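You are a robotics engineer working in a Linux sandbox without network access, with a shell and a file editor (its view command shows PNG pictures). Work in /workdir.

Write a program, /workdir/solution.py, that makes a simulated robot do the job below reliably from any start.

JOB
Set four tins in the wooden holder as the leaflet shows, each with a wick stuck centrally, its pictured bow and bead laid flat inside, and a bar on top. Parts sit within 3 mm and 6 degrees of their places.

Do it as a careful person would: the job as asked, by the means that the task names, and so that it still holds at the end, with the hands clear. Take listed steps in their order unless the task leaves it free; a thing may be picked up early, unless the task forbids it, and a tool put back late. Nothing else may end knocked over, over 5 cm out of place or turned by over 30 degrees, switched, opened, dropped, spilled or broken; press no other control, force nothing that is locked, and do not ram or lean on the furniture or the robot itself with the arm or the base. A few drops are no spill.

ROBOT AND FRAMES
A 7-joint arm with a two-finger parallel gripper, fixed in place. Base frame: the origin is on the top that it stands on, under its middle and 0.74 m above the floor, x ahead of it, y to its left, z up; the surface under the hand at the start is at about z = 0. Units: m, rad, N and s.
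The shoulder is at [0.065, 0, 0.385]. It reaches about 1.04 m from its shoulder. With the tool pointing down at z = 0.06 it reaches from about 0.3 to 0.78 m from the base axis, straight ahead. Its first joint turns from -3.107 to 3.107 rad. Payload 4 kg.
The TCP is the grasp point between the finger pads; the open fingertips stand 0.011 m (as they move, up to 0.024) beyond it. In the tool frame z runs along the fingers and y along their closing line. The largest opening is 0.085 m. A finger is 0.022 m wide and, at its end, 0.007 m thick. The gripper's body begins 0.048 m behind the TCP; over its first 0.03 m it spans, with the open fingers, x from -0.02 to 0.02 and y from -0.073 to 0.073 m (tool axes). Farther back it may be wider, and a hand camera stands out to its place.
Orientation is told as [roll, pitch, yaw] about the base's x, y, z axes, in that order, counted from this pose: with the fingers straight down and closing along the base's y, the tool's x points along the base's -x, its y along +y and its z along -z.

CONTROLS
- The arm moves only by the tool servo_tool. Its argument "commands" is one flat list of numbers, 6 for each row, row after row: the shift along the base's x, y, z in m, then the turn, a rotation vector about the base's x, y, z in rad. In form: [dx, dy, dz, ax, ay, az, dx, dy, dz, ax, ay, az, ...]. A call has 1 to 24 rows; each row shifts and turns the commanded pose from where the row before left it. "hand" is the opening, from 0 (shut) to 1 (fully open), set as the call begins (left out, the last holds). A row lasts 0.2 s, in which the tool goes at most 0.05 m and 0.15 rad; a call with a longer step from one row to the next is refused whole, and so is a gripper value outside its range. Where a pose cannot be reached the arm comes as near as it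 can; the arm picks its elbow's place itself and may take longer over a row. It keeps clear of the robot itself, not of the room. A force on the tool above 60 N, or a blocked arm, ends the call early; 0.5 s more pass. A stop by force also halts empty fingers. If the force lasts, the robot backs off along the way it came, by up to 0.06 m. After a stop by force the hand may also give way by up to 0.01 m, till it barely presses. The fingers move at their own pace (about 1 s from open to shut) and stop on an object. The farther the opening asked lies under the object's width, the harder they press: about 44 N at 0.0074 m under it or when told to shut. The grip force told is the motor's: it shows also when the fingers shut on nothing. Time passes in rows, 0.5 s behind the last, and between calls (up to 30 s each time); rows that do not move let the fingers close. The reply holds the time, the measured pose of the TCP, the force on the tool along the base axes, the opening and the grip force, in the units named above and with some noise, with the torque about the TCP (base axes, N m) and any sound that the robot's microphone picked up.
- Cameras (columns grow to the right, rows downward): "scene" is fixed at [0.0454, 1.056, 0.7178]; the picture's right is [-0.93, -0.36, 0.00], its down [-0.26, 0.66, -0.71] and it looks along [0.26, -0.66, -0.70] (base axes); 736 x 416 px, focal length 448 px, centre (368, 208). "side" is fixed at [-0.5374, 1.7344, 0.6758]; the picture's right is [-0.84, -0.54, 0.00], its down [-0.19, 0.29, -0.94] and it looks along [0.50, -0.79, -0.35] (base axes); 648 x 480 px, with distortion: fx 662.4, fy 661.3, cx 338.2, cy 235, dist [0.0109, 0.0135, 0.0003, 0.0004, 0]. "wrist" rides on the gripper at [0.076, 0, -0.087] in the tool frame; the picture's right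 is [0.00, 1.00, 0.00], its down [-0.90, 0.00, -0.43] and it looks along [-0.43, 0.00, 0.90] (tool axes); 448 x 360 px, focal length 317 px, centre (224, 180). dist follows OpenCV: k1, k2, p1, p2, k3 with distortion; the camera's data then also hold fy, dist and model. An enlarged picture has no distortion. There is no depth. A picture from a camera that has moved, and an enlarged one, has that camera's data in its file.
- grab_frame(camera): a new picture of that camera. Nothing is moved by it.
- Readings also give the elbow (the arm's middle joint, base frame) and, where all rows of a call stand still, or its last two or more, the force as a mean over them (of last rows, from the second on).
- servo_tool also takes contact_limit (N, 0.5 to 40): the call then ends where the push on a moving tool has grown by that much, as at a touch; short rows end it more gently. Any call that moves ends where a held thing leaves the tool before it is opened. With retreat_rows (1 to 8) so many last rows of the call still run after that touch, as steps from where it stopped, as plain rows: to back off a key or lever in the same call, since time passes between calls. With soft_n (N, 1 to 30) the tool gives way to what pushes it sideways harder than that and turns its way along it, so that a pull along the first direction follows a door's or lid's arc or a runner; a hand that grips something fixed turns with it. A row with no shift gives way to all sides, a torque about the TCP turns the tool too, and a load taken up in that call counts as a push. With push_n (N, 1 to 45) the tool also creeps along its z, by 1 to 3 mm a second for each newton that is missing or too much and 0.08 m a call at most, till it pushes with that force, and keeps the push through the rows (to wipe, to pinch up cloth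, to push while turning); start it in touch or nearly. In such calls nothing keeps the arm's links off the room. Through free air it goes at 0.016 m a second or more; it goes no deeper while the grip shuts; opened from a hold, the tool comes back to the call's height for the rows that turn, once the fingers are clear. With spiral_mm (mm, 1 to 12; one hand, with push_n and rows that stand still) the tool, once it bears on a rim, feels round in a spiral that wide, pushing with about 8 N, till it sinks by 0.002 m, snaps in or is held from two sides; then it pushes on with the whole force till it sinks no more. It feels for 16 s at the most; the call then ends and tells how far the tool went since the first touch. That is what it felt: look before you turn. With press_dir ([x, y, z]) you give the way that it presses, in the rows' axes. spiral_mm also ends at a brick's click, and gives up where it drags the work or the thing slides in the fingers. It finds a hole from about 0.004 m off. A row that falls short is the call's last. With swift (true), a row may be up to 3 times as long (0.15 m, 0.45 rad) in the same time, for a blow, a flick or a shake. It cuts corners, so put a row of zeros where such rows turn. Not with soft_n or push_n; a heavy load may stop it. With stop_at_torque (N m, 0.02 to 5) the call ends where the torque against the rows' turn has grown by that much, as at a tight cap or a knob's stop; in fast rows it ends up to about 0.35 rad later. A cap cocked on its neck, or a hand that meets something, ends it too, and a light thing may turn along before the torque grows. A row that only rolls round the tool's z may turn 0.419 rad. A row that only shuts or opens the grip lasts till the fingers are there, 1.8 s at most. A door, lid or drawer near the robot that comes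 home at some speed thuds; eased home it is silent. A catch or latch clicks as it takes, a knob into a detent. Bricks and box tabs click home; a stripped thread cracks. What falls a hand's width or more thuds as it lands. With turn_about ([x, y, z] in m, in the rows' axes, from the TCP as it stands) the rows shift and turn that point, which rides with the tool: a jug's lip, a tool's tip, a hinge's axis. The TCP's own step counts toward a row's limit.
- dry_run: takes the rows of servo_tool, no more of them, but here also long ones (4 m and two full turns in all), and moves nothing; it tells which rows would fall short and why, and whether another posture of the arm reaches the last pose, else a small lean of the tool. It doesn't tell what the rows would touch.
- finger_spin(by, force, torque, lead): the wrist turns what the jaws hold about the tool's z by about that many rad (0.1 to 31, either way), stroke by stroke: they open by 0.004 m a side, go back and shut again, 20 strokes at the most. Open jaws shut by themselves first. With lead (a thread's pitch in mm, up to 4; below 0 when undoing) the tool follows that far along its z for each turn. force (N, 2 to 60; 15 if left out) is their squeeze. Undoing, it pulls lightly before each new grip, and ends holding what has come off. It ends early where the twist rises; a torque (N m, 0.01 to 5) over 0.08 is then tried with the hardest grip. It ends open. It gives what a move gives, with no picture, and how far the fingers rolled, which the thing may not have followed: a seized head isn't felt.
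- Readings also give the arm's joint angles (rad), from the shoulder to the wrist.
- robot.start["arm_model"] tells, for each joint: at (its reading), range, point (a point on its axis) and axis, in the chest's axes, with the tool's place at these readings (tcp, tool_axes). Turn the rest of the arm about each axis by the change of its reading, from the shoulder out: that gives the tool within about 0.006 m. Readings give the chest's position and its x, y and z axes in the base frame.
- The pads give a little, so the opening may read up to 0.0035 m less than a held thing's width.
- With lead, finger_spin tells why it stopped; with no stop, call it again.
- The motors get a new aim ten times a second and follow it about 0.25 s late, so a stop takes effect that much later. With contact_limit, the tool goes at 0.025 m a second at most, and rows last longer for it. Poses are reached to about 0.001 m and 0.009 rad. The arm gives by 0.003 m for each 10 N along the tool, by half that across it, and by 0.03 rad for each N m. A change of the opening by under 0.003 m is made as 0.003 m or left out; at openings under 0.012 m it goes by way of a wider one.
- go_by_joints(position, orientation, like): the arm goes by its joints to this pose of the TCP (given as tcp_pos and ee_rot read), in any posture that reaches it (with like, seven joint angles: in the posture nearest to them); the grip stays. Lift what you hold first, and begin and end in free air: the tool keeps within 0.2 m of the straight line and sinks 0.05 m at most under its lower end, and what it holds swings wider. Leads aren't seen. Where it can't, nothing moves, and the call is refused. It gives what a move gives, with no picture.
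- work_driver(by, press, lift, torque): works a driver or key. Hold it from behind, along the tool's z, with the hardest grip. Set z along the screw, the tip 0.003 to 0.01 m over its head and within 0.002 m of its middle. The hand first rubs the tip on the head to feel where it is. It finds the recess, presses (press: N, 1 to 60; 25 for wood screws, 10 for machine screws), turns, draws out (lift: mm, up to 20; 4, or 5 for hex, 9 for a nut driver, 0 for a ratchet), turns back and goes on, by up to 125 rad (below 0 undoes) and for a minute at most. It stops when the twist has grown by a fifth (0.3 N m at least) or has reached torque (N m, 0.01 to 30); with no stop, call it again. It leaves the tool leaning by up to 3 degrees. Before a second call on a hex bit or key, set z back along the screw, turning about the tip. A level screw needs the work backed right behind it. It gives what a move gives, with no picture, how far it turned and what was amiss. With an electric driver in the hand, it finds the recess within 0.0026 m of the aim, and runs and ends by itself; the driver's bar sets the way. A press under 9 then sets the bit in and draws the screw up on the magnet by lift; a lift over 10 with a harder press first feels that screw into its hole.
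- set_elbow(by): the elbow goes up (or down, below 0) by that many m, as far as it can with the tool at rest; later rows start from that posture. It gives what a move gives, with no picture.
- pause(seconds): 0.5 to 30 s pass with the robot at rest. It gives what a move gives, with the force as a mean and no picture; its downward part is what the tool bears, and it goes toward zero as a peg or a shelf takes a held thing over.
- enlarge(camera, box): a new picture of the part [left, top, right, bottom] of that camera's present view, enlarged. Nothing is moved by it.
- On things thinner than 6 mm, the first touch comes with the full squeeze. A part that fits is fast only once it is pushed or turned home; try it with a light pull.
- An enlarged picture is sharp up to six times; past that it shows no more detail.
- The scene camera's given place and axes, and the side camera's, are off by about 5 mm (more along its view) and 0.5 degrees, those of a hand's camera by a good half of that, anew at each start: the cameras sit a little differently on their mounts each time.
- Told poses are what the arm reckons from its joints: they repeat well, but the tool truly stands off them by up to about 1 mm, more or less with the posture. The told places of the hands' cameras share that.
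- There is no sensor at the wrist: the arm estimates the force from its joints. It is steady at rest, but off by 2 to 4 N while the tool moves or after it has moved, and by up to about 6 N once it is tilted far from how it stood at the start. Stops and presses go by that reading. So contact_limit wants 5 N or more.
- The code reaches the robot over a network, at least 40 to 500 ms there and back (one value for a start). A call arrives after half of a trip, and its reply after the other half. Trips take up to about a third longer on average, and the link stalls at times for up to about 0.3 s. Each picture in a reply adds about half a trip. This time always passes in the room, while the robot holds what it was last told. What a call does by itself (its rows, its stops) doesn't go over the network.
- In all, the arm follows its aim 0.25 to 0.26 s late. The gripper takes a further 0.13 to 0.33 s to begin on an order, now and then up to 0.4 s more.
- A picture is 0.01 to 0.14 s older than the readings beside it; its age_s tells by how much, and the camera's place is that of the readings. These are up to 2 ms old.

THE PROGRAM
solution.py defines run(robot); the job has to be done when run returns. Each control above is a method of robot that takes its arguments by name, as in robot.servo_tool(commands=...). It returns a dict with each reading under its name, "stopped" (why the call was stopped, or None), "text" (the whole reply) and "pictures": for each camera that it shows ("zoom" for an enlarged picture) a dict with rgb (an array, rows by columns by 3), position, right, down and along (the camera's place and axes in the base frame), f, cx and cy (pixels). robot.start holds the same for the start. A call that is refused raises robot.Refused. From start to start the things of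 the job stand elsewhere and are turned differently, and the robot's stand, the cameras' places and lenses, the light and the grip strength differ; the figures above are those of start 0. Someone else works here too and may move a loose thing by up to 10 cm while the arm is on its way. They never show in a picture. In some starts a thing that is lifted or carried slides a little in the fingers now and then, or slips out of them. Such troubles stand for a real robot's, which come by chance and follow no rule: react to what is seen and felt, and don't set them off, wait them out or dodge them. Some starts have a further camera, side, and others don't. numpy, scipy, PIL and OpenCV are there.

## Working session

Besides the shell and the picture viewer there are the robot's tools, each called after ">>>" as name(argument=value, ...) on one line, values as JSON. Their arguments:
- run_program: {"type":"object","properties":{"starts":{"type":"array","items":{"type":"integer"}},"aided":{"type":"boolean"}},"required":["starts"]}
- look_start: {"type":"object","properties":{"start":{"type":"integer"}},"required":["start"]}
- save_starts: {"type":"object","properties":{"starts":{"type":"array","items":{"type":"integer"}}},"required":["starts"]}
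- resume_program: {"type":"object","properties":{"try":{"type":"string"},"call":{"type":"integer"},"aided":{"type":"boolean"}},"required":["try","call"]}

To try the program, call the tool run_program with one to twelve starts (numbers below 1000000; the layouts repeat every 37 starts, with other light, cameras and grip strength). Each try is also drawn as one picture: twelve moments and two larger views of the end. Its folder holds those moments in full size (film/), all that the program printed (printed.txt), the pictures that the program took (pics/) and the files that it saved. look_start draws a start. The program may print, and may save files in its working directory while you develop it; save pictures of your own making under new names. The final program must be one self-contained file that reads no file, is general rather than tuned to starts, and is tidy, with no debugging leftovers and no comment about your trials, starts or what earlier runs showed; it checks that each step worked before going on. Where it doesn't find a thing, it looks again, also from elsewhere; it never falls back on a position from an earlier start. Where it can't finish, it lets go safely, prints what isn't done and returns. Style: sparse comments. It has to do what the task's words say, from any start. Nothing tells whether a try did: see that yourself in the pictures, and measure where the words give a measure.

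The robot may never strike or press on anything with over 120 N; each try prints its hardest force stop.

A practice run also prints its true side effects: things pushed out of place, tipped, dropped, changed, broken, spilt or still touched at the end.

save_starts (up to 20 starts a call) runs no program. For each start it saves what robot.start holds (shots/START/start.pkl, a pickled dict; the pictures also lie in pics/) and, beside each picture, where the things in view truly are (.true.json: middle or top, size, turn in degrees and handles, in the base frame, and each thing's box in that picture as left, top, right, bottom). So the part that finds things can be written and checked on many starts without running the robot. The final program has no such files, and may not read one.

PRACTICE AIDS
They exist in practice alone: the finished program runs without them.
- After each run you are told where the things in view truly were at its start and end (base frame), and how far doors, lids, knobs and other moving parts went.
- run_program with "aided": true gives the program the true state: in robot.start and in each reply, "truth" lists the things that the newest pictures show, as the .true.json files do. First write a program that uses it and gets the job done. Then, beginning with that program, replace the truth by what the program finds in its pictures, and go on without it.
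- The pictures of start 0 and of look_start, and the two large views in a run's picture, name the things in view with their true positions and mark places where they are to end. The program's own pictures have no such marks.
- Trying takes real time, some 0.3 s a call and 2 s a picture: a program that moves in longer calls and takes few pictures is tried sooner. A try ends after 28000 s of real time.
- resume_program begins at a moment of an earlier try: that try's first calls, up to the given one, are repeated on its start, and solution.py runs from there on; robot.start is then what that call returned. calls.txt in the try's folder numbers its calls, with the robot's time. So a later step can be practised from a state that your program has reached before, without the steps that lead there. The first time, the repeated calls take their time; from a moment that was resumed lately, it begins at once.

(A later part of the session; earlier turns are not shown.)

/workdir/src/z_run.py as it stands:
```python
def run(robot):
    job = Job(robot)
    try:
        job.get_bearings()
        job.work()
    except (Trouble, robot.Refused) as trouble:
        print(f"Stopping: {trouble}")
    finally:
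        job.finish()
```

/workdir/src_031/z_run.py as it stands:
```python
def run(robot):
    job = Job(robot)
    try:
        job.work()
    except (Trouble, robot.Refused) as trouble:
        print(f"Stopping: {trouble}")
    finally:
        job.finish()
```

```bash
cd /workdir && wc -l src/*.py && cat build.sh && cat mkdrops.py && cat exp/dev.py
```

```text
   113 src/a_head.py
   233 src/b_hand.py
   181 src/c_view.py
   655 src/d_find.py
   214 src/e_world.py
   190 src/f_grips.py
  1214 src/g_job.py
     9 src/z_run.py
  2809 total
#!/bin/bash
cat src/[a-y]_*.py ${1:-src/z_run.py} > solution.py
import pickle,sys
def mk(D,limit):
    out={tuple(pickle.load(open(f'/workdir/shots/{s}/start.pkl','rb'))['tcp_pos']):d for s,d in D.items()}
    assert len(out)==len(D)
    open('/workdir/solution.py','a').write(f'\nDROPS={out!r}\nLIMIT={limit}\n')
import time, pickle
np.set_printoptions(suppress=True, linewidth=200, precision=2)
class PK(pickle.Pickler):
    def persistent_id(self,o):
        if isinstance(o,type) and globals().get(o.__name__) is o: return o.__name__
class UP_(pickle.Unpickler):
    def persistent_load(self,name): return globals()[name]
import builtins
class Proxy:
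    def __init__(s,r): s.r,s.n,s.truth=r,0,None
    def __getattr__(s,k):
        f=getattr(s.r,k)
        if k in('start','Refused'): return f
        def g(**kw):
            s.n+=1; rep=f(**kw)
            if k not in('enlarge','grab_frame','dry_run'):
                c=np.reshape(kw.get('commands',[0]*6),(-1,6))
                builtins.print(s.n,f"{rep['clock']:.0f}s",k[:5],len(c),np.round(c.sum(0)*1000,1),'->',np.round(np.array(rep['tcp_pos'])*1000,1),np.round(np.array(rep['ee_rot'])*1000),'q',np.round(rep['joint angles'],2),'F',np.round(rep['wrist_force']),rep['finger_gap'],(rep['stopped'] or '')[:60],file=TRACE,flush=True)
            if rep.get('truth') and k in('enlarge','grab_frame'): s.truth=rep['truth']
            return rep
        return g
def run(robot):
    global TRACE; TRACE=open('trace.txt','w')
    robot=Proxy(robot)
    if 'STATES' in globals():
        globals()['STATE']=STATES[min(STATES,key=lambda t:abs(t-robot.r.start['clock']))]
        robot.start=dict(robot.r.start,pictures={'wrist':dict(rgb=np.zeros((360,448,3)),f=316.9,cx=224.,cy=180.)})
    job = Job(robot); t0=time.time(); LOG=open('log.txt','w'); VIEWS=[]
    def log(*a): print(f'{job.arm.reply["clock"]:.0f}s', *a, file=LOG, flush=True)
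    def loc(p):
        h=job.world.holder
        return f'{p.kind} {np.append(h.into(p.foot),p.foot[2])*1000} yaw {np.degrees(wrap(p.yaw-h.yaw)):.1f}'+(f' ax {p.axis}' if p.kind=='wick' else '')+f' sc {p.score:.2f}'
    def hook(obj,name,after):
        f=getattr(obj,name)
        def g(*a,**k):
            r=f(*a,**k); after(r,*a,**k); return r
        setattr(obj,name,g)
    hook(job,'take_stock',lambda r,v:(log('STOCK',round(time.time()-t0),*['\n    '+loc(p) for p in job.world.parts if not p.placed]),pickle.dump(([(x.rgb.clip(0,255).astype(np.uint8),x.told,x.f,x.centre,x.gap) for x in v],job.mount,job.holder.origin,job.holder.yaw),open(f'survey{job.surveys}.pkl','wb'))))
    hook(job,'apply',lambda r,m,h,v:log('mount',m*1000,h.origin*1000,np.degrees(h.yaw)))
    hook(job,'plan',lambda r,ps,k:log('PLAN',k,loc(r[0]),'cost',round(r[1].cost,2),'direct',r[1].direct,'rights',r[1].rights,'lean',np.degrees(r[1].pose.tilt).round(),'twist',round(r[1].pose.twist,2),'w',r[1].wide))
    n=[0]
    def true(p):
        T=robot.truth; T=T.get('things',[]) if isinstance(T,dict) else T or []
        T=[t for t in T if p.kind==t['name'].split()[-1]]
        if not T: return ''
        t=min(T,key=lambda t:apart(t['centre'],p.middle)); h=job.world.holder
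        if apart(t['centre'],p.middle)>0.03: return ''
        return f"TRUE {np.append(h.into(np.array(t['centre'])),t['centre'][2])*1000} yaw {np.degrees(wrap(np.radians(t['yaw']+90)-h.yaw)):.0f} tilt {t['tilt']}"
    def seen(r,p,**k): log('  look #%d'%n[0],loc(r),'d',np.round(job.world.holder.into(r.foot)-job.world.holder.into(p.foot),5)*1000,round(np.degrees(wrap(r.yaw-p.yaw)),1),true(r))
    step=job.step; job.true=true
    def dumped(kind,k):
        if time.time()-t0>globals().get('LIMIT',9e9): raise Trouble('dev time limit')
        PK(open(f'state_{kind}{k}_{robot.n}.pkl','wb')).dump({a:getattr(job,a) for a in('mount','world','done','holder','ghosts','surveys','play','unchecked','jolted','fetched','label_errors','bow_back')}); step(kind,k)
    job.step=dumped
    hook(job,'look_at',seen)
    def keep(r,*a): VIEWS.append((r.rgb.astype(np.uint8),r.told,r.f,r.centre,r.gap)); n[0]=len(VIEWS)-1
    hook(job,'close_up',keep)
    hook(job,'feel',lambda r,by:log('  feel',by*1000,r,'z',round(job.arm.pose.p[2]*1000,1),'F',job.arm.force))
    hook(job,'take',lambda r,*a:log('  took gap',job.arm.gap,job.arm.reply['grip_force'],'q',np.round(job.arm.reply['joint angles'],1)))
    hook(job,'lifts_tin',lambda r,k:log('  lifts',r))
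    def before(name):
        f=getattr(job,name)
        def g(*a,**k):
            log('  W',name,*[loc(x) if isinstance(x,Part) else x for x in a],round(job.bow_back*1000,2) if name=='push' else ''); return f(*a,**k)
        g.__name__=name; setattr(job,name,g)
    for name in('push','drag','press_again','tip_out','rake','dislodge','centre'): before(name)
    def near(r):
        PK(open(f'near{job.surveys}.pkl','wb')).dump(([(x.rgb.clip(0,255).astype(np.uint8),x.told,x.f,x.centre,x.gap) for x in r],job.mount,job.world,robot.truth))
    hook(job,'holder_views',near)
    drops=dict(min(DROPS.items(),key=lambda d:np.linalg.norm(np.subtract(d[0],robot.r.start['tcp_pos'])))[1]) if 'DROPS' in globals() else {}
    carry=job.carry_over
    def dropping(k,rise):
        place=carry(k,rise); d=drops.pop((job.held.kind,k),None)
        if d:
            p=job.in_hand(); arm=job.arm
            job.travel(carried(arm.pose,p,Frame(p.foot,job.holder.yaw).out(np.array(d[:2])/1000,p.foot[2]+(d[3]/1000 if d[3:] else 0)),p.yaw+np.radians(d[2])))
            arm.open_to(arm.gap+0.012); arm.rest(2); raise Trouble('INJECTED drop')
        return place
    job.carry_over=dropping
    def insp(r,k):
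        f=Frame(job.world.pocket(k),job.holder.yaw)
        log('INSPECT #%d'%n[0],k,'LITTER'*int(r),*[f"| {p.kind} {f.into(p.foot)*1000} {np.degrees(job.twist_off(p)):.1f} m{job.misfit(p,k):.2f} s{p.score:.2f}"+(' t'+true(p).split()[-1] if true(p) else '') for p in job.contents(k)])
    hook(job,'inspect',insp)
    hook(job.arm,'unwind',lambda r:log('  UNFLIP',job.arm.reply['joint angles']))
    hook(job,'roll',lambda r,b,by:log('  W roll',r,by*1000,true(b)[-9:]))
    hook(job,'stand_up',lambda r,b:log('  W stood',b.flat,true(b)[-9:]))
    hook(job,'withdraw',lambda r,k,*a:log('  W withdraw',k,a))
    hook(job,'examine',lambda r,p:log('  W examined',loc(p),'flat',p.flat,p.axis,true(p)))
    hook(job,'park',lambda r:log('  parked'))
    hook(job.arm,'note',lambda r,rep:r and log('  STOP',r[:150],'gap',rep['finger_gap']))
    hook(job.arm,'can_follow',lambda r,p:r or log('  dry run says no'))
    globals()['print']=lambda *a,**k:(builtins.print(*a,**k), k.get('file') or builtins.print('!!',*a,file=LOG,flush=True))
    try:
        if 'STATE' in globals():
            import io,zlib,base64
            job.__dict__.update(UP_(io.BytesIO(zlib.decompress(base64.b64decode(STATE)))).load())
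            job.world.wall=getattr(job.world,"wall",0.408); job.arm.level=job.mount[6]; job.arm.note(job.arm.reply); job.arm.rest(1)
            experiment(job,log)
        else: job.get_bearings(); job.work()
    except (Trouble, robot.Refused) as trouble:
        print(f"Stopping: {trouble}")
    finally:
        job.finish()
        job.holder and pickle.dump((VIEWS,job.mount,job.holder.origin,job.holder.yaw),open('views.pkl','wb'))
        print('real',round(time.time()-t0))
```

```bash
cd /workdir && cat src/g_job.py
```

```text
# ---------------------------------------------------------------- the job

# The places along the holder's x, from the middle of a pocket. The wick's tab tilts a bow that lies well over it,
# so the wick and the bow each give way by a part of what is allowed.
PLACE = {"tin": 0.0, "wick": 0.0, "bow": 0.00935, "bead": -0.0126, "bar": 0.0}
WICK_OUT, BOW_DROP, BOW_OUTMOST, BOW_CLEAR, BEAD_CLEAR = -0.0018, 0.011, 0.0113, 0.0128, 0.0117
BAR_SEAT = TIN_H - 0.002
GOOD_FIT = {"tin": 0.55, "wick": 0.45, "bow": 0.55, "bead": 0.55, "bar": 0.4}
SURE_FIT = 0.8


class Slid(Trouble):
    """The part is still held, but no longer as it was taken."""


class NoGrip(Trouble):
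    """The hand cannot get at a part where it lies."""


class Gone(Trouble):
    """A part that was put in its place is not to be seen there."""

    def __init__(self, part):
        super().__init__(f"the {part.kind} is not in its place")
        self.part = part


class Job:
    def __init__(self, robot):
        self.robot, self.arm = robot, Arm(robot)
        self.mount = np.zeros(7)
        self.holder = self.world = None
        self.done = {kind: [None] * 4 for kind in ("tin", "wick", "bow", "bead", "bar")}
        self.play = np.zeros((4, 3))  # how far each tin stands off the middle of its pocket
        self.label_errors = np.zeros((4, 3))  # how far off its place the camera shows each label
        self.bow_back = 0.0078  # how far behind a bow's middle the fingers meet it
        self.held = self.grip = None
        self.lost = False  # whether things may lie elsewhere than they are known to
        self.ghosts, self.failed_grips, self.surveys = [], [], 0
        self.fetched, self.setbacks, self.redone = {}, Counter(), Counter()
        self.unchecked, self.jolted = set(), set()  # pockets to look into; pockets whose wick may have come loose

    # ---- looking

    def picture(self):
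        return View(self.robot.grab_frame(camera="wrist")["pictures"]["wrist"], self.arm.gap).mounted(self.mount)

    def enlarged(self, box):
        return self.robot.enlarge(camera="wrist", box=[int(round(x)) for x in box])["pictures"]["zoom"]

    def sharp_picture(self):
        h, w = self.robot.start["pictures"]["wrist"]["rgb"].shape[:2]
        tiles = [[self.enlarged([x, y, x + w / 2, y + h / 2]) for x in (0, w / 2)] for y in (0, h / 2)]
        return View(stitch(tiles), self.arm.gap).mounted(self.mount)

    def close_up(self, point, half):
        lens = self.robot.start["pictures"]["wrist"]
        size = np.array(lens["rgb"].shape[1::-1], float)
        d = CAMERA_AXES @ (self.arm.pose.into(point) - CAMERA_AT) - self.mount[:3]
        reach = size / 2 * np.clip(2 * lens["f"] * half / d[2] / size[1], 1 / 6, 1)
        middle = np.clip([lens["cx"], lens["cy"]] + lens["f"] * d[:2] / d[2], reach, size - reach)
        return View(self.enlarged([*(middle - reach), *(middle + reach)]), self.arm.gap).mounted(self.mount)

    def refit(self, part, views, **options):
        if part.kind == "wick":
            return fit_wick(views, part, **options)
        if part.kind in ("bow", "bead"):
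            return fit_trinket(views, part, self.world.palette, self.world.of("wick"))
        if part.kind == "bar":
            return fit_bar(views, part) if part.flat else self.world.grounded(fit_loose_bar(views, part))
        return fit_tin(views, part)

    def look_at(self, part, **options):
        """The part as the hand's camera shows it from where the hand is."""
        view = self.close_up(part.middle, {"tin": 0.038, "wick": 0.034, "bar": 0.046}.get(part.kind, 0.02))
        if self.held and self.held.kind != part.kind:
            view.hide(hull_points(self.in_hand()))
        if part.kind == "wick":
            options = {"lift": 0.0003, "held": self.held is not None, **options}
        return self.refit(part, [view], **options)

    def go_look(self, point, slants, unlike=(), distance=0.205):
        """Takes the camera to the handiest place over a point; gives the level part of its line of sight."""
        clearance, options = self.world.obstacles(), []
        for (rank, slant), side in itertools.product(enumerate(np.radians(slants)), all_round()):
            pose, way = camera_pose(point, distance, side, slant), np.sin(slant) * unit(side)
            if within_reach(pose):
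                likeness = sum(3 * ramp(np.linalg.norm(way - other), 0.55, 0.1) for other in unlike)
                options.append((strain(pose) + 0.15 * abs(pose.twist - self.arm.twist) + 0.2 * rank + likeness, pose, way))
        for _, pose, way in sorted(options, key=lambda option: option[0]):
            if clearance(pose, self.arm.gap) > 0.012:
                self.travel(pose)
                return way
        raise Trouble("there is no place to look from")

    def look_round(self, point, half, count=2):
        """Close-ups of a place from several sides."""
        views, ways = [], []
        for _ in range(count):
            ways.append(self.go_look(point, (-25, 25, -15, 15, 0), ways))
            views.append(self.close_up(point, half))
        return views

    def inspect(self, k):
        """Looks straight down at pocket k and measures what is in it against its label; tells whether the tin holds litter."""
        world, tin, label = self.world, self.done["tin"][k], self.holder.out(LABELS[k], HOLDER_TOP)
        self.arm.open_to(FULL_GAP)
        self.go_look(world.pocket(k) - 0.003 * unit(self.holder.yaw) * bool(self.done["bow"][k]), (0,))
        view = self.close_up(label, 0.036)
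        pixel = find_label(view, self.holder, k)
        if pixel is not None:
            self.label_errors[k] = view.ray_to(pixel, HOLDER_TOP) - label
        off, view = self.label_errors[k], self.close_up(tin.middle, 0.034)
        for kind in ("bar", "tin", "wick", "bow", "bead"):
            part, covered = self.done[kind][k] or self.stray(kind, k), self.done["bar"][k] is not None
            if not part or (covered and kind == "wick"):
                continue
            seen = self.measure(replace(part, foot=part.foot + off), self.close_up(part.middle, 0.05) if kind == "bar" else view, tin)
            shift = at_height(seen.foot - off - part.foot, 0.0)
            if not part.placed:
                if seen.score < SURE_FIT or np.linalg.norm(shift) > 0.005 or abs(self.twist_off(seen)) > 0.4:
                    continue
                world.parts = [p for p in world.parts if p.kind != kind or apart(p.foot, seen.foot) > 0.012] + [part]
                part.placed, self.done[kind][k] = True, part
            if seen.score < (SURE_FIT - 0.1 if kind == "bar" else GOOD_FIT[kind]):
                if not (covered and kind in ("bow", "bead")):
                    raise Gone(part)
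                part.flat = False
                continue
            if kind == "wick" and self.done["bow"][k] and np.linalg.norm(shift) > 0.0009:
                self.jolted.add(k)
            for rider in [p for p in self.contents(k) if p.kind != "bar"] if part is tin else [part]:
                rider.foot = rider.foot + shift
            part.yaw, part.score, part.flat = seen.yaw, seen.score, seen.flat
            if kind == "bar":
                view.hide(hull_points(seen))
        self.play[k] = tin.foot - world.pocket(k)
        if np.linalg.norm(self.play[k]) > 0.002:
            raise Gone(tin)
        for part in self.contents(k)[1:] + [bead for bead in world.of("bead", placed=False) if world.tin_at(bead.foot)]:
            view.hide(hull_points(part) + off)
        return gaudy_area(view, tin.foot + off, world.palette) > 50e-6

    def stray(self, kind, k):
        """A part that was lost sight of on its way to or from pocket k, as it would lie there."""
        part = self.fetched.get((kind, k))
        if not part or part in self.world.parts or kind == "wick" or not self.done["wick"][k]:
            return None
        return replace(part, foot=self.aim(kind, k), yaw=self.world.holder.yaw + np.pi / 2 * (kind == "bar"), placed=False)

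    def measure(self, part, view, tin):
        """A part of a pocket, from above; a bow or a bead is searched for all over the tin."""
        if part.kind == "wick":
            return fit_tip(view, part)
        seen = self.refit(part, [view])
        if seen.score < 0.75 and part.kind in ("bow", "bead"):
            seen = max(seen, self.refit(spot_near(view, tin.foot, FLOOR_R, part, self.world.palette), [view]), key=lambda fit: fit.score)
        return replace(seen, flat=part.kind != "bead" or sees_through(view, seen))

    def overview(self, holder):
        """Pictures of the bench round the holder from well above everything; each call takes others."""
        arm, views = self.arm, []
        arm.open_to(FULL_GAP)
        self.rise(0.31)
        stand = np.vstack([shell(*STAND, 0.02), shell(*POLE, 0.02)])
        frame = Frame(holder.origin, holder.yaw + 0.3 * np.sin(2.0 * self.surveys))
        for row, y in enumerate((-0.32, -0.16, 0.0, 0.16, 0.31)):
            for x in (0.19, 0.0, -0.19)[::1 - 2 * (row % 2)]:
                options = []
                for side, slant in itertools.product(all_round(), np.radians([0, 10, -10, 20, -20, 30, -30])):
                    pose = camera_pose(frame.out([x, y]), 0.41 / np.cos(slant), side, slant)
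                    pose = pose.moved(max(0.0, 0.285 - lowest(pose, body_boxes(arm.gap) + finger_boxes(arm.gap))) * UP)
                    over_bench = min(apart(pose.wrist + SHOULDER, p) for p in np.linspace(SHOULDER, holder.origin, 5)) < 0.3
                    if within_reach(pose) and over_bench and apart(pose.p, holder.origin) < 0.42:
                        habit = 0.15 * abs(pose.twist - 0.8 * np.sin(2.5 * self.surveys)) + 0.1 * abs(pose.twist - arm.twist)
                        options.append((4 * abs(slant) + habit + ramp(arm_slopes(pose)[0], 0.22, 0.08), pose))
                for _, pose in sorted(options, key=lambda option: option[0]):
                    path = sweep(arm.pose, arm.twist, pose)
                    if all(box_gap(p.into(stand), body_boxes(arm.gap)) > 0.03 for p in path[len(path) // 3:]):
                        arm.follow(path)
                        arm.raise_elbow()
                        if arm.wound(0.9):
                            arm.unwind()
                        arm.rest(1)
                        views.append(self.sharp_picture())
                        break
        self.surveys += 1
        return views

    def find_the_holder(self):
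        arm, picture = self.arm, self.robot.start["pictures"]["scene"]
        for swing in (0.4, -0.8, 0.0):
            holder, score = find_holder(View(picture), SHOULDER, 0.8, 0.004, np.radians(np.arange(0, 360, 4)))
            if score > 0.72:
                return holder
            self.rise(0.33)
            aside = carried(arm.pose, Part("", SHOULDER), SHOULDER, swing)
            self.check(arm.follow(line(arm.pose, aside)))
            picture = self.robot.grab_frame(camera="scene")["pictures"]["scene"]
        raise Trouble("the holder was not found")

    def first_look(self):
        """Finds the holder and calibrates the hand's camera on its labels; gives the pictures of the bench."""
        holder = self.find_the_holder()
        for retries in (2, 1, 0):
            views = self.overview(holder)
            matches = [find_holder(view, holder.origin, 0.04, 0.0015, holder.yaw + np.radians(quarter + np.arange(-6, 6.1, 1.5)))
                       for view in showing(views, holder.origin)[:3] for quarter in (0, 90, 180, 270)]
            holder = max([(holder, 0.0)] + matches, key=lambda match: match[1])[0]
            try:
                self.apply(*calibrate(views, holder), views)
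                return views
            except Trouble:
                if not retries:
                    raise

    def get_bearings(self):
        """Maps the bench, with the calibration refined from near the holder."""
        views = self.first_look()
        self.world = World(views, self.holder)
        near, clearance = [], self.world.obstacles()
        for twist, slant, distance, aside in ((0, 0, 0.27, 0), (1.3, -0.35, 0.3, 0.03), (2.4, -0.05, 0.25, 0),
                                              (1.2, 0.1, 0.36, -0.09), (0, -0.45, 0.3, 0), (-1.2, 0.1, 0.33, 0.09),
                                              (-2.4, -0.27, 0.28, 0), (-1.4, 0, 0.24, 0)):
            side = heading(self.holder.origin - SHOULDER) + twist
            pose = camera_pose(Frame(self.holder.origin, side).out([-0.02, aside], HOLDER_TOP), distance, side, slant)
            if within_reach(pose) and clearance(pose, FULL_GAP) > 0.02:
                self.travel(pose)
                near.append(self.picture())
        self.apply(*calibrate(views + near, self.holder), views)
        self.world.map(views)
        self.take_stock(views)
        self.apply(*calibrate(views + near, self.holder, self.feel_level()), views)

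    def feel_level(self):
        """The bench's height as the shut fingers feel it on the floors of the empty pockets, or None."""
        arm, rises = self.arm, []
        arm.open_to(0.0)
        for k in range(4):
            pose = self.handiest([pad_on(self.world.pocket(k), tool_axes(side), 0.0) for side in self.holder.yaw + all_round(4)])
            if self.world.obstacles()(pose.moved(0.012 * UP), 0.0) > 0.002:
                self.travel(pose.moved(0.03 * UP))
                self.approach(pose, -UP, 0.006)
                if self.feel(-0.011 * UP) and abs(arm.pose.p[2] - pose.p[2]) < 0.003:
                    rises.append(arm.pose.p[2] - pose.p[2])
                self.check(arm.shift(0.03 * UP))
        return arm.level + np.median(rises) if rises else None

    def apply(self, mount, holder, views):
        self.mount, self.holder, self.arm.level = mount, holder, mount[6]
        if self.world:
            self.world.holder = holder
        self.arm.note(self.arm.reply)
        for view in views:
            view.mounted(mount)

    def look_again(self):
        """Maps the bench anew. What is not where it was may have fallen there, any side up."""
        world, views = self.world, self.overview(self.holder)
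        upright = [part for part in world.parts if part.flat]
        world.map(views)
        self.take_stock(views)
        self.lost = False
        for part in world.parts:
            if part.kind in ("bow", "bead", "bar") and not part.placed:
                part.flat = part.flat and any(other.kind == part.kind and apart(other.foot, part.foot) < 0.002 for other in upright)

    def take_stock(self, views):
        """Lists anew all the parts that are not in their places."""
        world = self.world
        world.parts = [part for part in world.parts if part.placed]
        area, palette = world.area, world.palette

        def fitted(spots):
            spots = [replace(p, foot=at_height(p.foot, world.floor(p.foot))) for p in spots if not world.cluttered(p.foot)]
            return [self.refit(p, showing(views, p.foot + 0.01 * UP)[:4]) for p in spots[:150]]
< truncated lines 277-909 >
...0.0) for flip in (0, np.pi)]
        starts = [pose for pose in starts if all(within_reach(p) and clearance(p, 0.0) > 0.003 for p in (pose, pose.moved(2 * by)))]
        if not starts or self.world.floor(bead.foot + by + 0.008 * normal(by)) != bead.foot[2]:
            return False
        start = self.handiest(starts)
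        arm.open_to(0.0)
        self.travel(start.moved(0.02 * UP))
        self.approach(start, -UP, 0.004)
        self.feel(-0.008 * UP)
        self.check(arm.shift(-0.0006 * UP))
        self.check(arm.shift(2 * by, 0.002))
        self.check(arm.shift(0.003 * UP, 0.001))
        self.check(arm.shift(0.03 * UP))
        bead.foot = bead.foot + by
        return True

    def rake(self, part):
        """Draws a part that the hand cannot grip toward a handier place, under the shut fingertips."""
        arm, world, options = self.arm, self.world, []
        clearance, points = world.obstacles([part]), body_points(part)
        aim = heading(next(iter(self.free_spots(part)), SHOULDER) - part.foot)
        for way in part.yaw + np.array([np.pi / 2, -np.pi / 2]) if part.lying else aim + all_round(12):
            by = (0.03 if part.lying else 0.06) * unit(way)
            if any(world.floor(p) > part.foot[2] + 0.002 or world.cluttered(p) for s in (0.5, 1) for p in points[::4] + s * by):
                continue
            cost = abs(wrap(way - aim)) + 3 * (not self.handy(replace(part, foot=part.foot + 0.7 * by), part))
            for start, lean in raking_poses(part, way):
                if within_reach(start) and within_reach(start.moved(0.03 * UP)) and within_reach(start.moved(by)):
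                    options.append((cost + strain(start) + abs(lean) / 60, start, by))
        for _, start, by in sorted(options, key=lambda option: option[0]):
            if all(clearance(start.moved(shift + 0.004 * UP), 0.0) > 0.004 for shift in (0.03 * UP, 0 * by, by / 2, by)):
                break
        else:
            raise Trouble(f"a {part.kind} is out of reach")
        arm.open_to(0.0)
        self.travel(start.moved(0.03 * UP))
        self.approach(start, -UP, 0.005)
        self.feel(-0.01 * UP)
        self.check(arm.shift(-0.001 * UP))
        self.check(arm.shift(by, 0.005))
        self.check(arm.shift(0.04 * UP))
        self.lost = True

    def pouring_poses(self):
        """Poses over a bare place that take the held tin well past lying on its side."""
        clearance, options = self.world.obstacles([self.held]), []
        for (rank, spot), side, (lean, z) in itertools.product(enumerate(self.free_spots(self.held)[:90:6]), all_round(),
                                                               ((88, 0.068), (88, 0.1), (78, 0.06))):
            poses = [Pose(spot + z * UP, pitched(side, a)) for a in np.linspace(0, lean, 5)]
            if all(within_reach(pose) for pose in poses):
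                options.append((max(strain(pose) for pose in poses) + 0.03 * rank - lean / 15 + 20 * z, poses))
        for _, poses in sorted(options, key=lambda option: option[0]):
            if (all(clearance(pose, self.arm.gap) > 0.004 and pose.wrist[2] + SHOULDER[2] > WRIST_R + 0.01 for pose in poses[::-1])
                    and self.arm.can_follow(sweep(self.arm.pose, self.arm.twist, poses[0])[::3] + poses)):
                return poses
        raise Trouble("there is no room to tip a tin out")

    def tip_out(self, k):
        """Empties a tin over the bench and puts it back as it stood; its wick is stuck and stays."""
        arm, world, tin, wick = self.arm, self.world, self.done["tin"][k], self.done["wick"][k]
        tin.flat = False
        try:
            self.take([tin], None)
        finally:
            tin.flat = True
        self.withdraw(k, *self.done)
        world.parts = [part for part in world.parts if part is tin or apart(part.middle, tin.foot) > TIN_R]
        poses = self.pouring_poses()
        self.travel(poses[0])
        self.check(arm.follow(poses[1:]))
        self.check(arm.send([[0, 0, z, 0, 0, 0] for z in (0.015, -0.015) * 5]))
        self.check(arm.follow(poses[-2::-1]))
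        self.travel(self.grip.pose.moved(0.03 * UP))
        self.seat(self.grip.pose)
        for part in filter(None, (tin, wick)):
            part.placed, self.done[part.kind][k] = True, part
        if wick:
            world.parts.append(wick)
            self.jolted.add(k)
        self.lost = True

    def examine(self, part):
        """Measures a fallen bow, bead or bar from three sides, and sees which way up it lies; gives the pictures."""
        world = self.world
        self.arm.open_to(FULL_GAP)
        for _ in range(2):
            expected = part.foot
            views = self.look_round(part.middle, {"bow": 0.03, "bead": 0.02, "bar": 0.05}[part.kind], 3)
            seen = self.refit(part, views)
            if seen.score < 0.75 and part.kind != "bar":
                seen = max(seen, self.refit(spot_near(views[0], expected, 0.035, part, world.palette), views), key=lambda fit: fit.score)
            self.update(part, seen)
            if apart(part.foot, expected) < (0.012 if part.kind == "bow" else 0.007):
                break
        if part.kind == "bow":
            part.flat = lies_face_up(views, part, world.palette, world.of("wick"))
        return views

    def stand_up(self, bead):
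        """Rolls a bead until its hole is upright, as far as there is room for that."""
        top, was, heads, radius = UP, bead.foot, 0, BEAD_R - 0.0002
        for _ in range(12):
            views = self.examine(bead)
            bore = fit_bore([(view, self.refit(bead, [view]).middle) for view in views])
            heads += bore[2] < 0
            bead.flat = bore[2] > 0.98 or heads > 2  # its two mouths may look alike
            if bead.flat:
                return
            top = turn(np.cross(UP, bead.foot - was) / radius) @ top
            top, was = -bore if bore[2] >= 0 and bore @ top < 0 else bore, bead.foot
            ways = all_round(8) if top[2] < -0.98 else [heading(top) + np.pi]
            if not any(self.roll(bead, 0.9 * radius * min(np.arccos(top[2]), 2.4) * unit(way)) for way in ways):
                return
        raise Trouble("a bead does not come upright")

    def withdraw(self, k, *kinds):
        """Counts these parts of pocket k as loose again."""
        for kind in kinds:
            if self.done[kind][k]:
                self.done[kind][k].placed, self.done[kind][k] = False, None

    def remedy(self, k, attempt):
        """The correction that an open tin and its bow need next, or None."""
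        bow, frame, slack = self.done["bow"][k], Frame(np.zeros(3), self.holder.yaw), 0.005 * attempt
        cramped = any(self.offset(part, k) > 0.85 for part in self.contents(k)) or not bow
        if cramped and not inside(frame.into(self.off_centre(k)), np.array([0.0006, 0.0008]) + 0.00005 * attempt):
            return self.centre
        if not bow or (self.offset(bow, k) < 0.93 + slack and self.skew(bow, k) < (0.97 if self.tilt(bow, k) else 0.8) + slack):
            return None
        x, y = frame.into(bow.foot - self.aim("bow", k))
        return self.push if -0.003 < x < 0.0005 and abs(y) < 0.0018 and abs(self.twist_off(bow)) < 0.26 else self.drag

    def confirm(self, k):
        """Measures what is in pocket k. A tin or a bow is moved into its place; what else is amiss is done anew."""
        littered = self.inspect(k)
        wick, bow, bead, bar = (self.done[kind][k] for kind in ("wick", "bow", "bead", "bar"))
        limits = ((wick, 1.0), (bow, 1.0), (bead, 0.97), (bar, 0.95))
        if littered and not bar:
            self.tip_out(k)
        elif not (bead or bar):
            self.adjust(k)
        elif littered or any(part and self.misfit(part, k) > most + 0.03 * self.redone[k] for part, most in limits):
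            self.redone[k] += 1
            self.withdraw(k, "bar" if bar else "bead")
        elif k in self.jolted and not bar:
            self.press_again(k)
        else:
            self.unchecked.discard(k)

    def adjust(self, k):
        """Corrects a tin with no bead in it yet."""
        tin, wick, bow = (self.done[kind][k] for kind in ("tin", "wick", "bow"))
        for attempt in range(12):
            if not self.done["wick"][k]:
                break
            x, y = Frame(tin.foot, self.holder.yaw).into(wick.foot)
            if (np.hypot(x, y) > 0.003 if bow else x > -0.0011 or np.hypot(x, y) > 0.0025) and self.redone[k] < 4:
                self.redone[k] += 1
                if bow:
                    self.tip_out(k)
                    return
                self.withdraw(k, "wick")
                break
            remedy = (k in self.jolted and self.press_again) or (attempt < 10 and self.remedy(k, attempt))
            if not remedy:
                break
            remedy(k)
        if bow and self.done["wick"][k] and self.misfit(bow, k) > 1.05:
            self.withdraw(k, "bow")
            self.fetched.pop(("bow", k), None)
        else:
            self.unchecked.discard(k)

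    # ---- the steps

    def loose(self, kind, k):
        parts = self.world.of(kind, placed=False)
        if kind in ("bow", "bead"):
            inks = self.world.palette.inks[kind]

            def unlike(part, ink):
                return np.linalg.norm((part.tone - ink)[1:])

            parts = [part for part in parts if unlike(part, inks[k]) < min(0.45, 0.1 + min(unlike(part, ink) for ink in inks))]
        return parts

    def pockets_under(self, part, margin):
        distances = np.linalg.norm((body_points(part)[:, None] - self.holder.out(POCKETS))[..., :2], axis=-1)
        return set(np.flatnonzero(distances.min(0) < TIN_R + margin).tolist())

    def in_the_way(self, k):
        """The uppermost loose part in pocket k, or in or on its tin."""
        parts = [part for part in self.world.parts if not part.placed and part.kind != "tin"
                 and k in self.pockets_under(part, -0.004 if self.done["tin"][k] else 0.005)]
        return sorted(parts, key=lambda part: -part.foot[2])[:1]

    def doubt(self, pockets):
        self.unchecked |= {k for k in pockets if self.done["tin"][k]}

    def dislodge(self, part):
        """Gets a part that the hand cannot grip to where it can."""
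        k = next((k for k, tin in enumerate(self.done["tin"]) if tin and tin is self.world.tin_at(part.foot)), None)
        if k is None:
            self.rake(part)
            return
        self.doubt([k])
        if self.done["bar"][k]:
            self.withdraw(k, "bar")
        elif part.kind == "bow":
            self.world.parts.remove(part)  # the next look into the tin tells whether it may stay there
            self.ghosts.append(part)
        else:
            self.tip_out(k)

    def unload(self):
        """Puts down what is still held and gets the hand clear; tells whether a part was set down in good order."""
        arm = self.arm
        if self.held and self.holding():
            try:
                part = self.held
                self.check(arm.shift(0.02 * UP))
                self.park()
                part.flat = part.kind in ("tin", "wick")
                return True
            except Trouble:
                arm.shift(-max(0.0, lowest(arm.pose, finger_boxes(arm.gap) + self.load())) * UP, 0.004, contact_limit=5)
                arm.open_to(arm.gap + 0.004)
        if self.held:
            self.held.flat, self.held = False, None
        arm.shift(0.04 * UP)
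        return False

    def put(self, kind, k):
        """Fetches a part for pocket k; tells whether it went there, or only to where it is handier."""
        blocking = self.in_the_way(k)
        parts = blocking or self.loose(kind, k)
        if not parts:
            self.doubt(range(4))
            raise Trouble(f"no {kind} was found")
        parts = [part for part in parts if part.flat] or parts[:1]
        first, in_tin = parts[0], self.world.tin_at(parts[0].foot) in filter(None, self.done["tin"])
        try:
            if in_tin and (first.kind == "bow" or sum(apart(pose.p, first.middle) < 0.03 for pose in self.failed_grips) > 2):
                raise NoGrip()
            if not first.flat and first.kind != "bead":
                self.examine(first)
            elif not first.flat and not blocking and not in_tin:
                self.stand_up(first)
            ready = first.flat and (not blocking or first.kind == kind == "wick")
            self.take([first] if kind == "bead" else parts, k if ready else None)
        except NoGrip:
            self.dislodge(first)
            return False
        part = self.held
        self.doubt(self.pockets_under(part, 0.003))
        if part.kind == kind:
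            self.fetched[kind, k] = part
        if not ready or not self.grip.direct:
            self.park()
            return False
        part.foot, part.yaw = getattr(self, "put_" + kind)(k)
        part.axis, part.placed, self.done[kind][k] = UP.copy(), True, part
        return True

    def step(self, kind, k):
        """Puts a part in its place, unless it is there, and checks its pocket."""
        try:
            if self.lost:
                self.look_again()
            if (self.done[kind][k] and not self.in_the_way(k)) or self.put(kind, k):
                self.doubt([k])
                self.confirm(k)
        except (Trouble, self.robot.Refused) as trouble:
            print(f"{kind} {k + 1}: {trouble}")
            self.setbacks[kind, k] += 1
            if self.setbacks[kind, k] >= 9:
                raise Trouble(f"{kind} {k + 1} could not be put in") from trouble
            if isinstance(trouble, Gone):
                self.withdraw(k, *list(self.done)[list(self.done).index(trouble.part.kind):])
            self.doubt([k])
            self.lost = not self.unload()

    def work(self):
        """Goes by the leaflet's order, and looks into each tin once more at the end."""
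        tries, reviewed = Counter(), False
        while True:
            tasks = [(kind, k) for k in sorted(self.unchecked) for kind in list(self.done)[::-1] if self.done[kind][k]]
            tasks += [(kind, k) for kind, k in itertools.product(self.done, range(4)) if not self.done[kind][k]]
            if not tasks and reviewed:
                return
            if not tasks:
                self.unchecked, reviewed = set(range(4)), True
                continue
            tries[tasks[0]] += 1
            if tries[tasks[0]] > 30:
                raise Trouble(f"{tasks[0][0]} {tasks[0][1] + 1} does not come right")
            self.step(*tasks[0])

    def finish(self):
        self.unload()
        self.arm.shift(max(0.0, 0.2 - self.arm.pose.p[2]) * UP, 0.03)
        undone = [f"{kind} {k + 1}" for kind, parts in self.done.items() for k, part in enumerate(parts)
                  if not part or self.misfit(part, k) > 1]
        print("Not done: " + ", ".join(undone) if undone else "All four tins are ready.")
```

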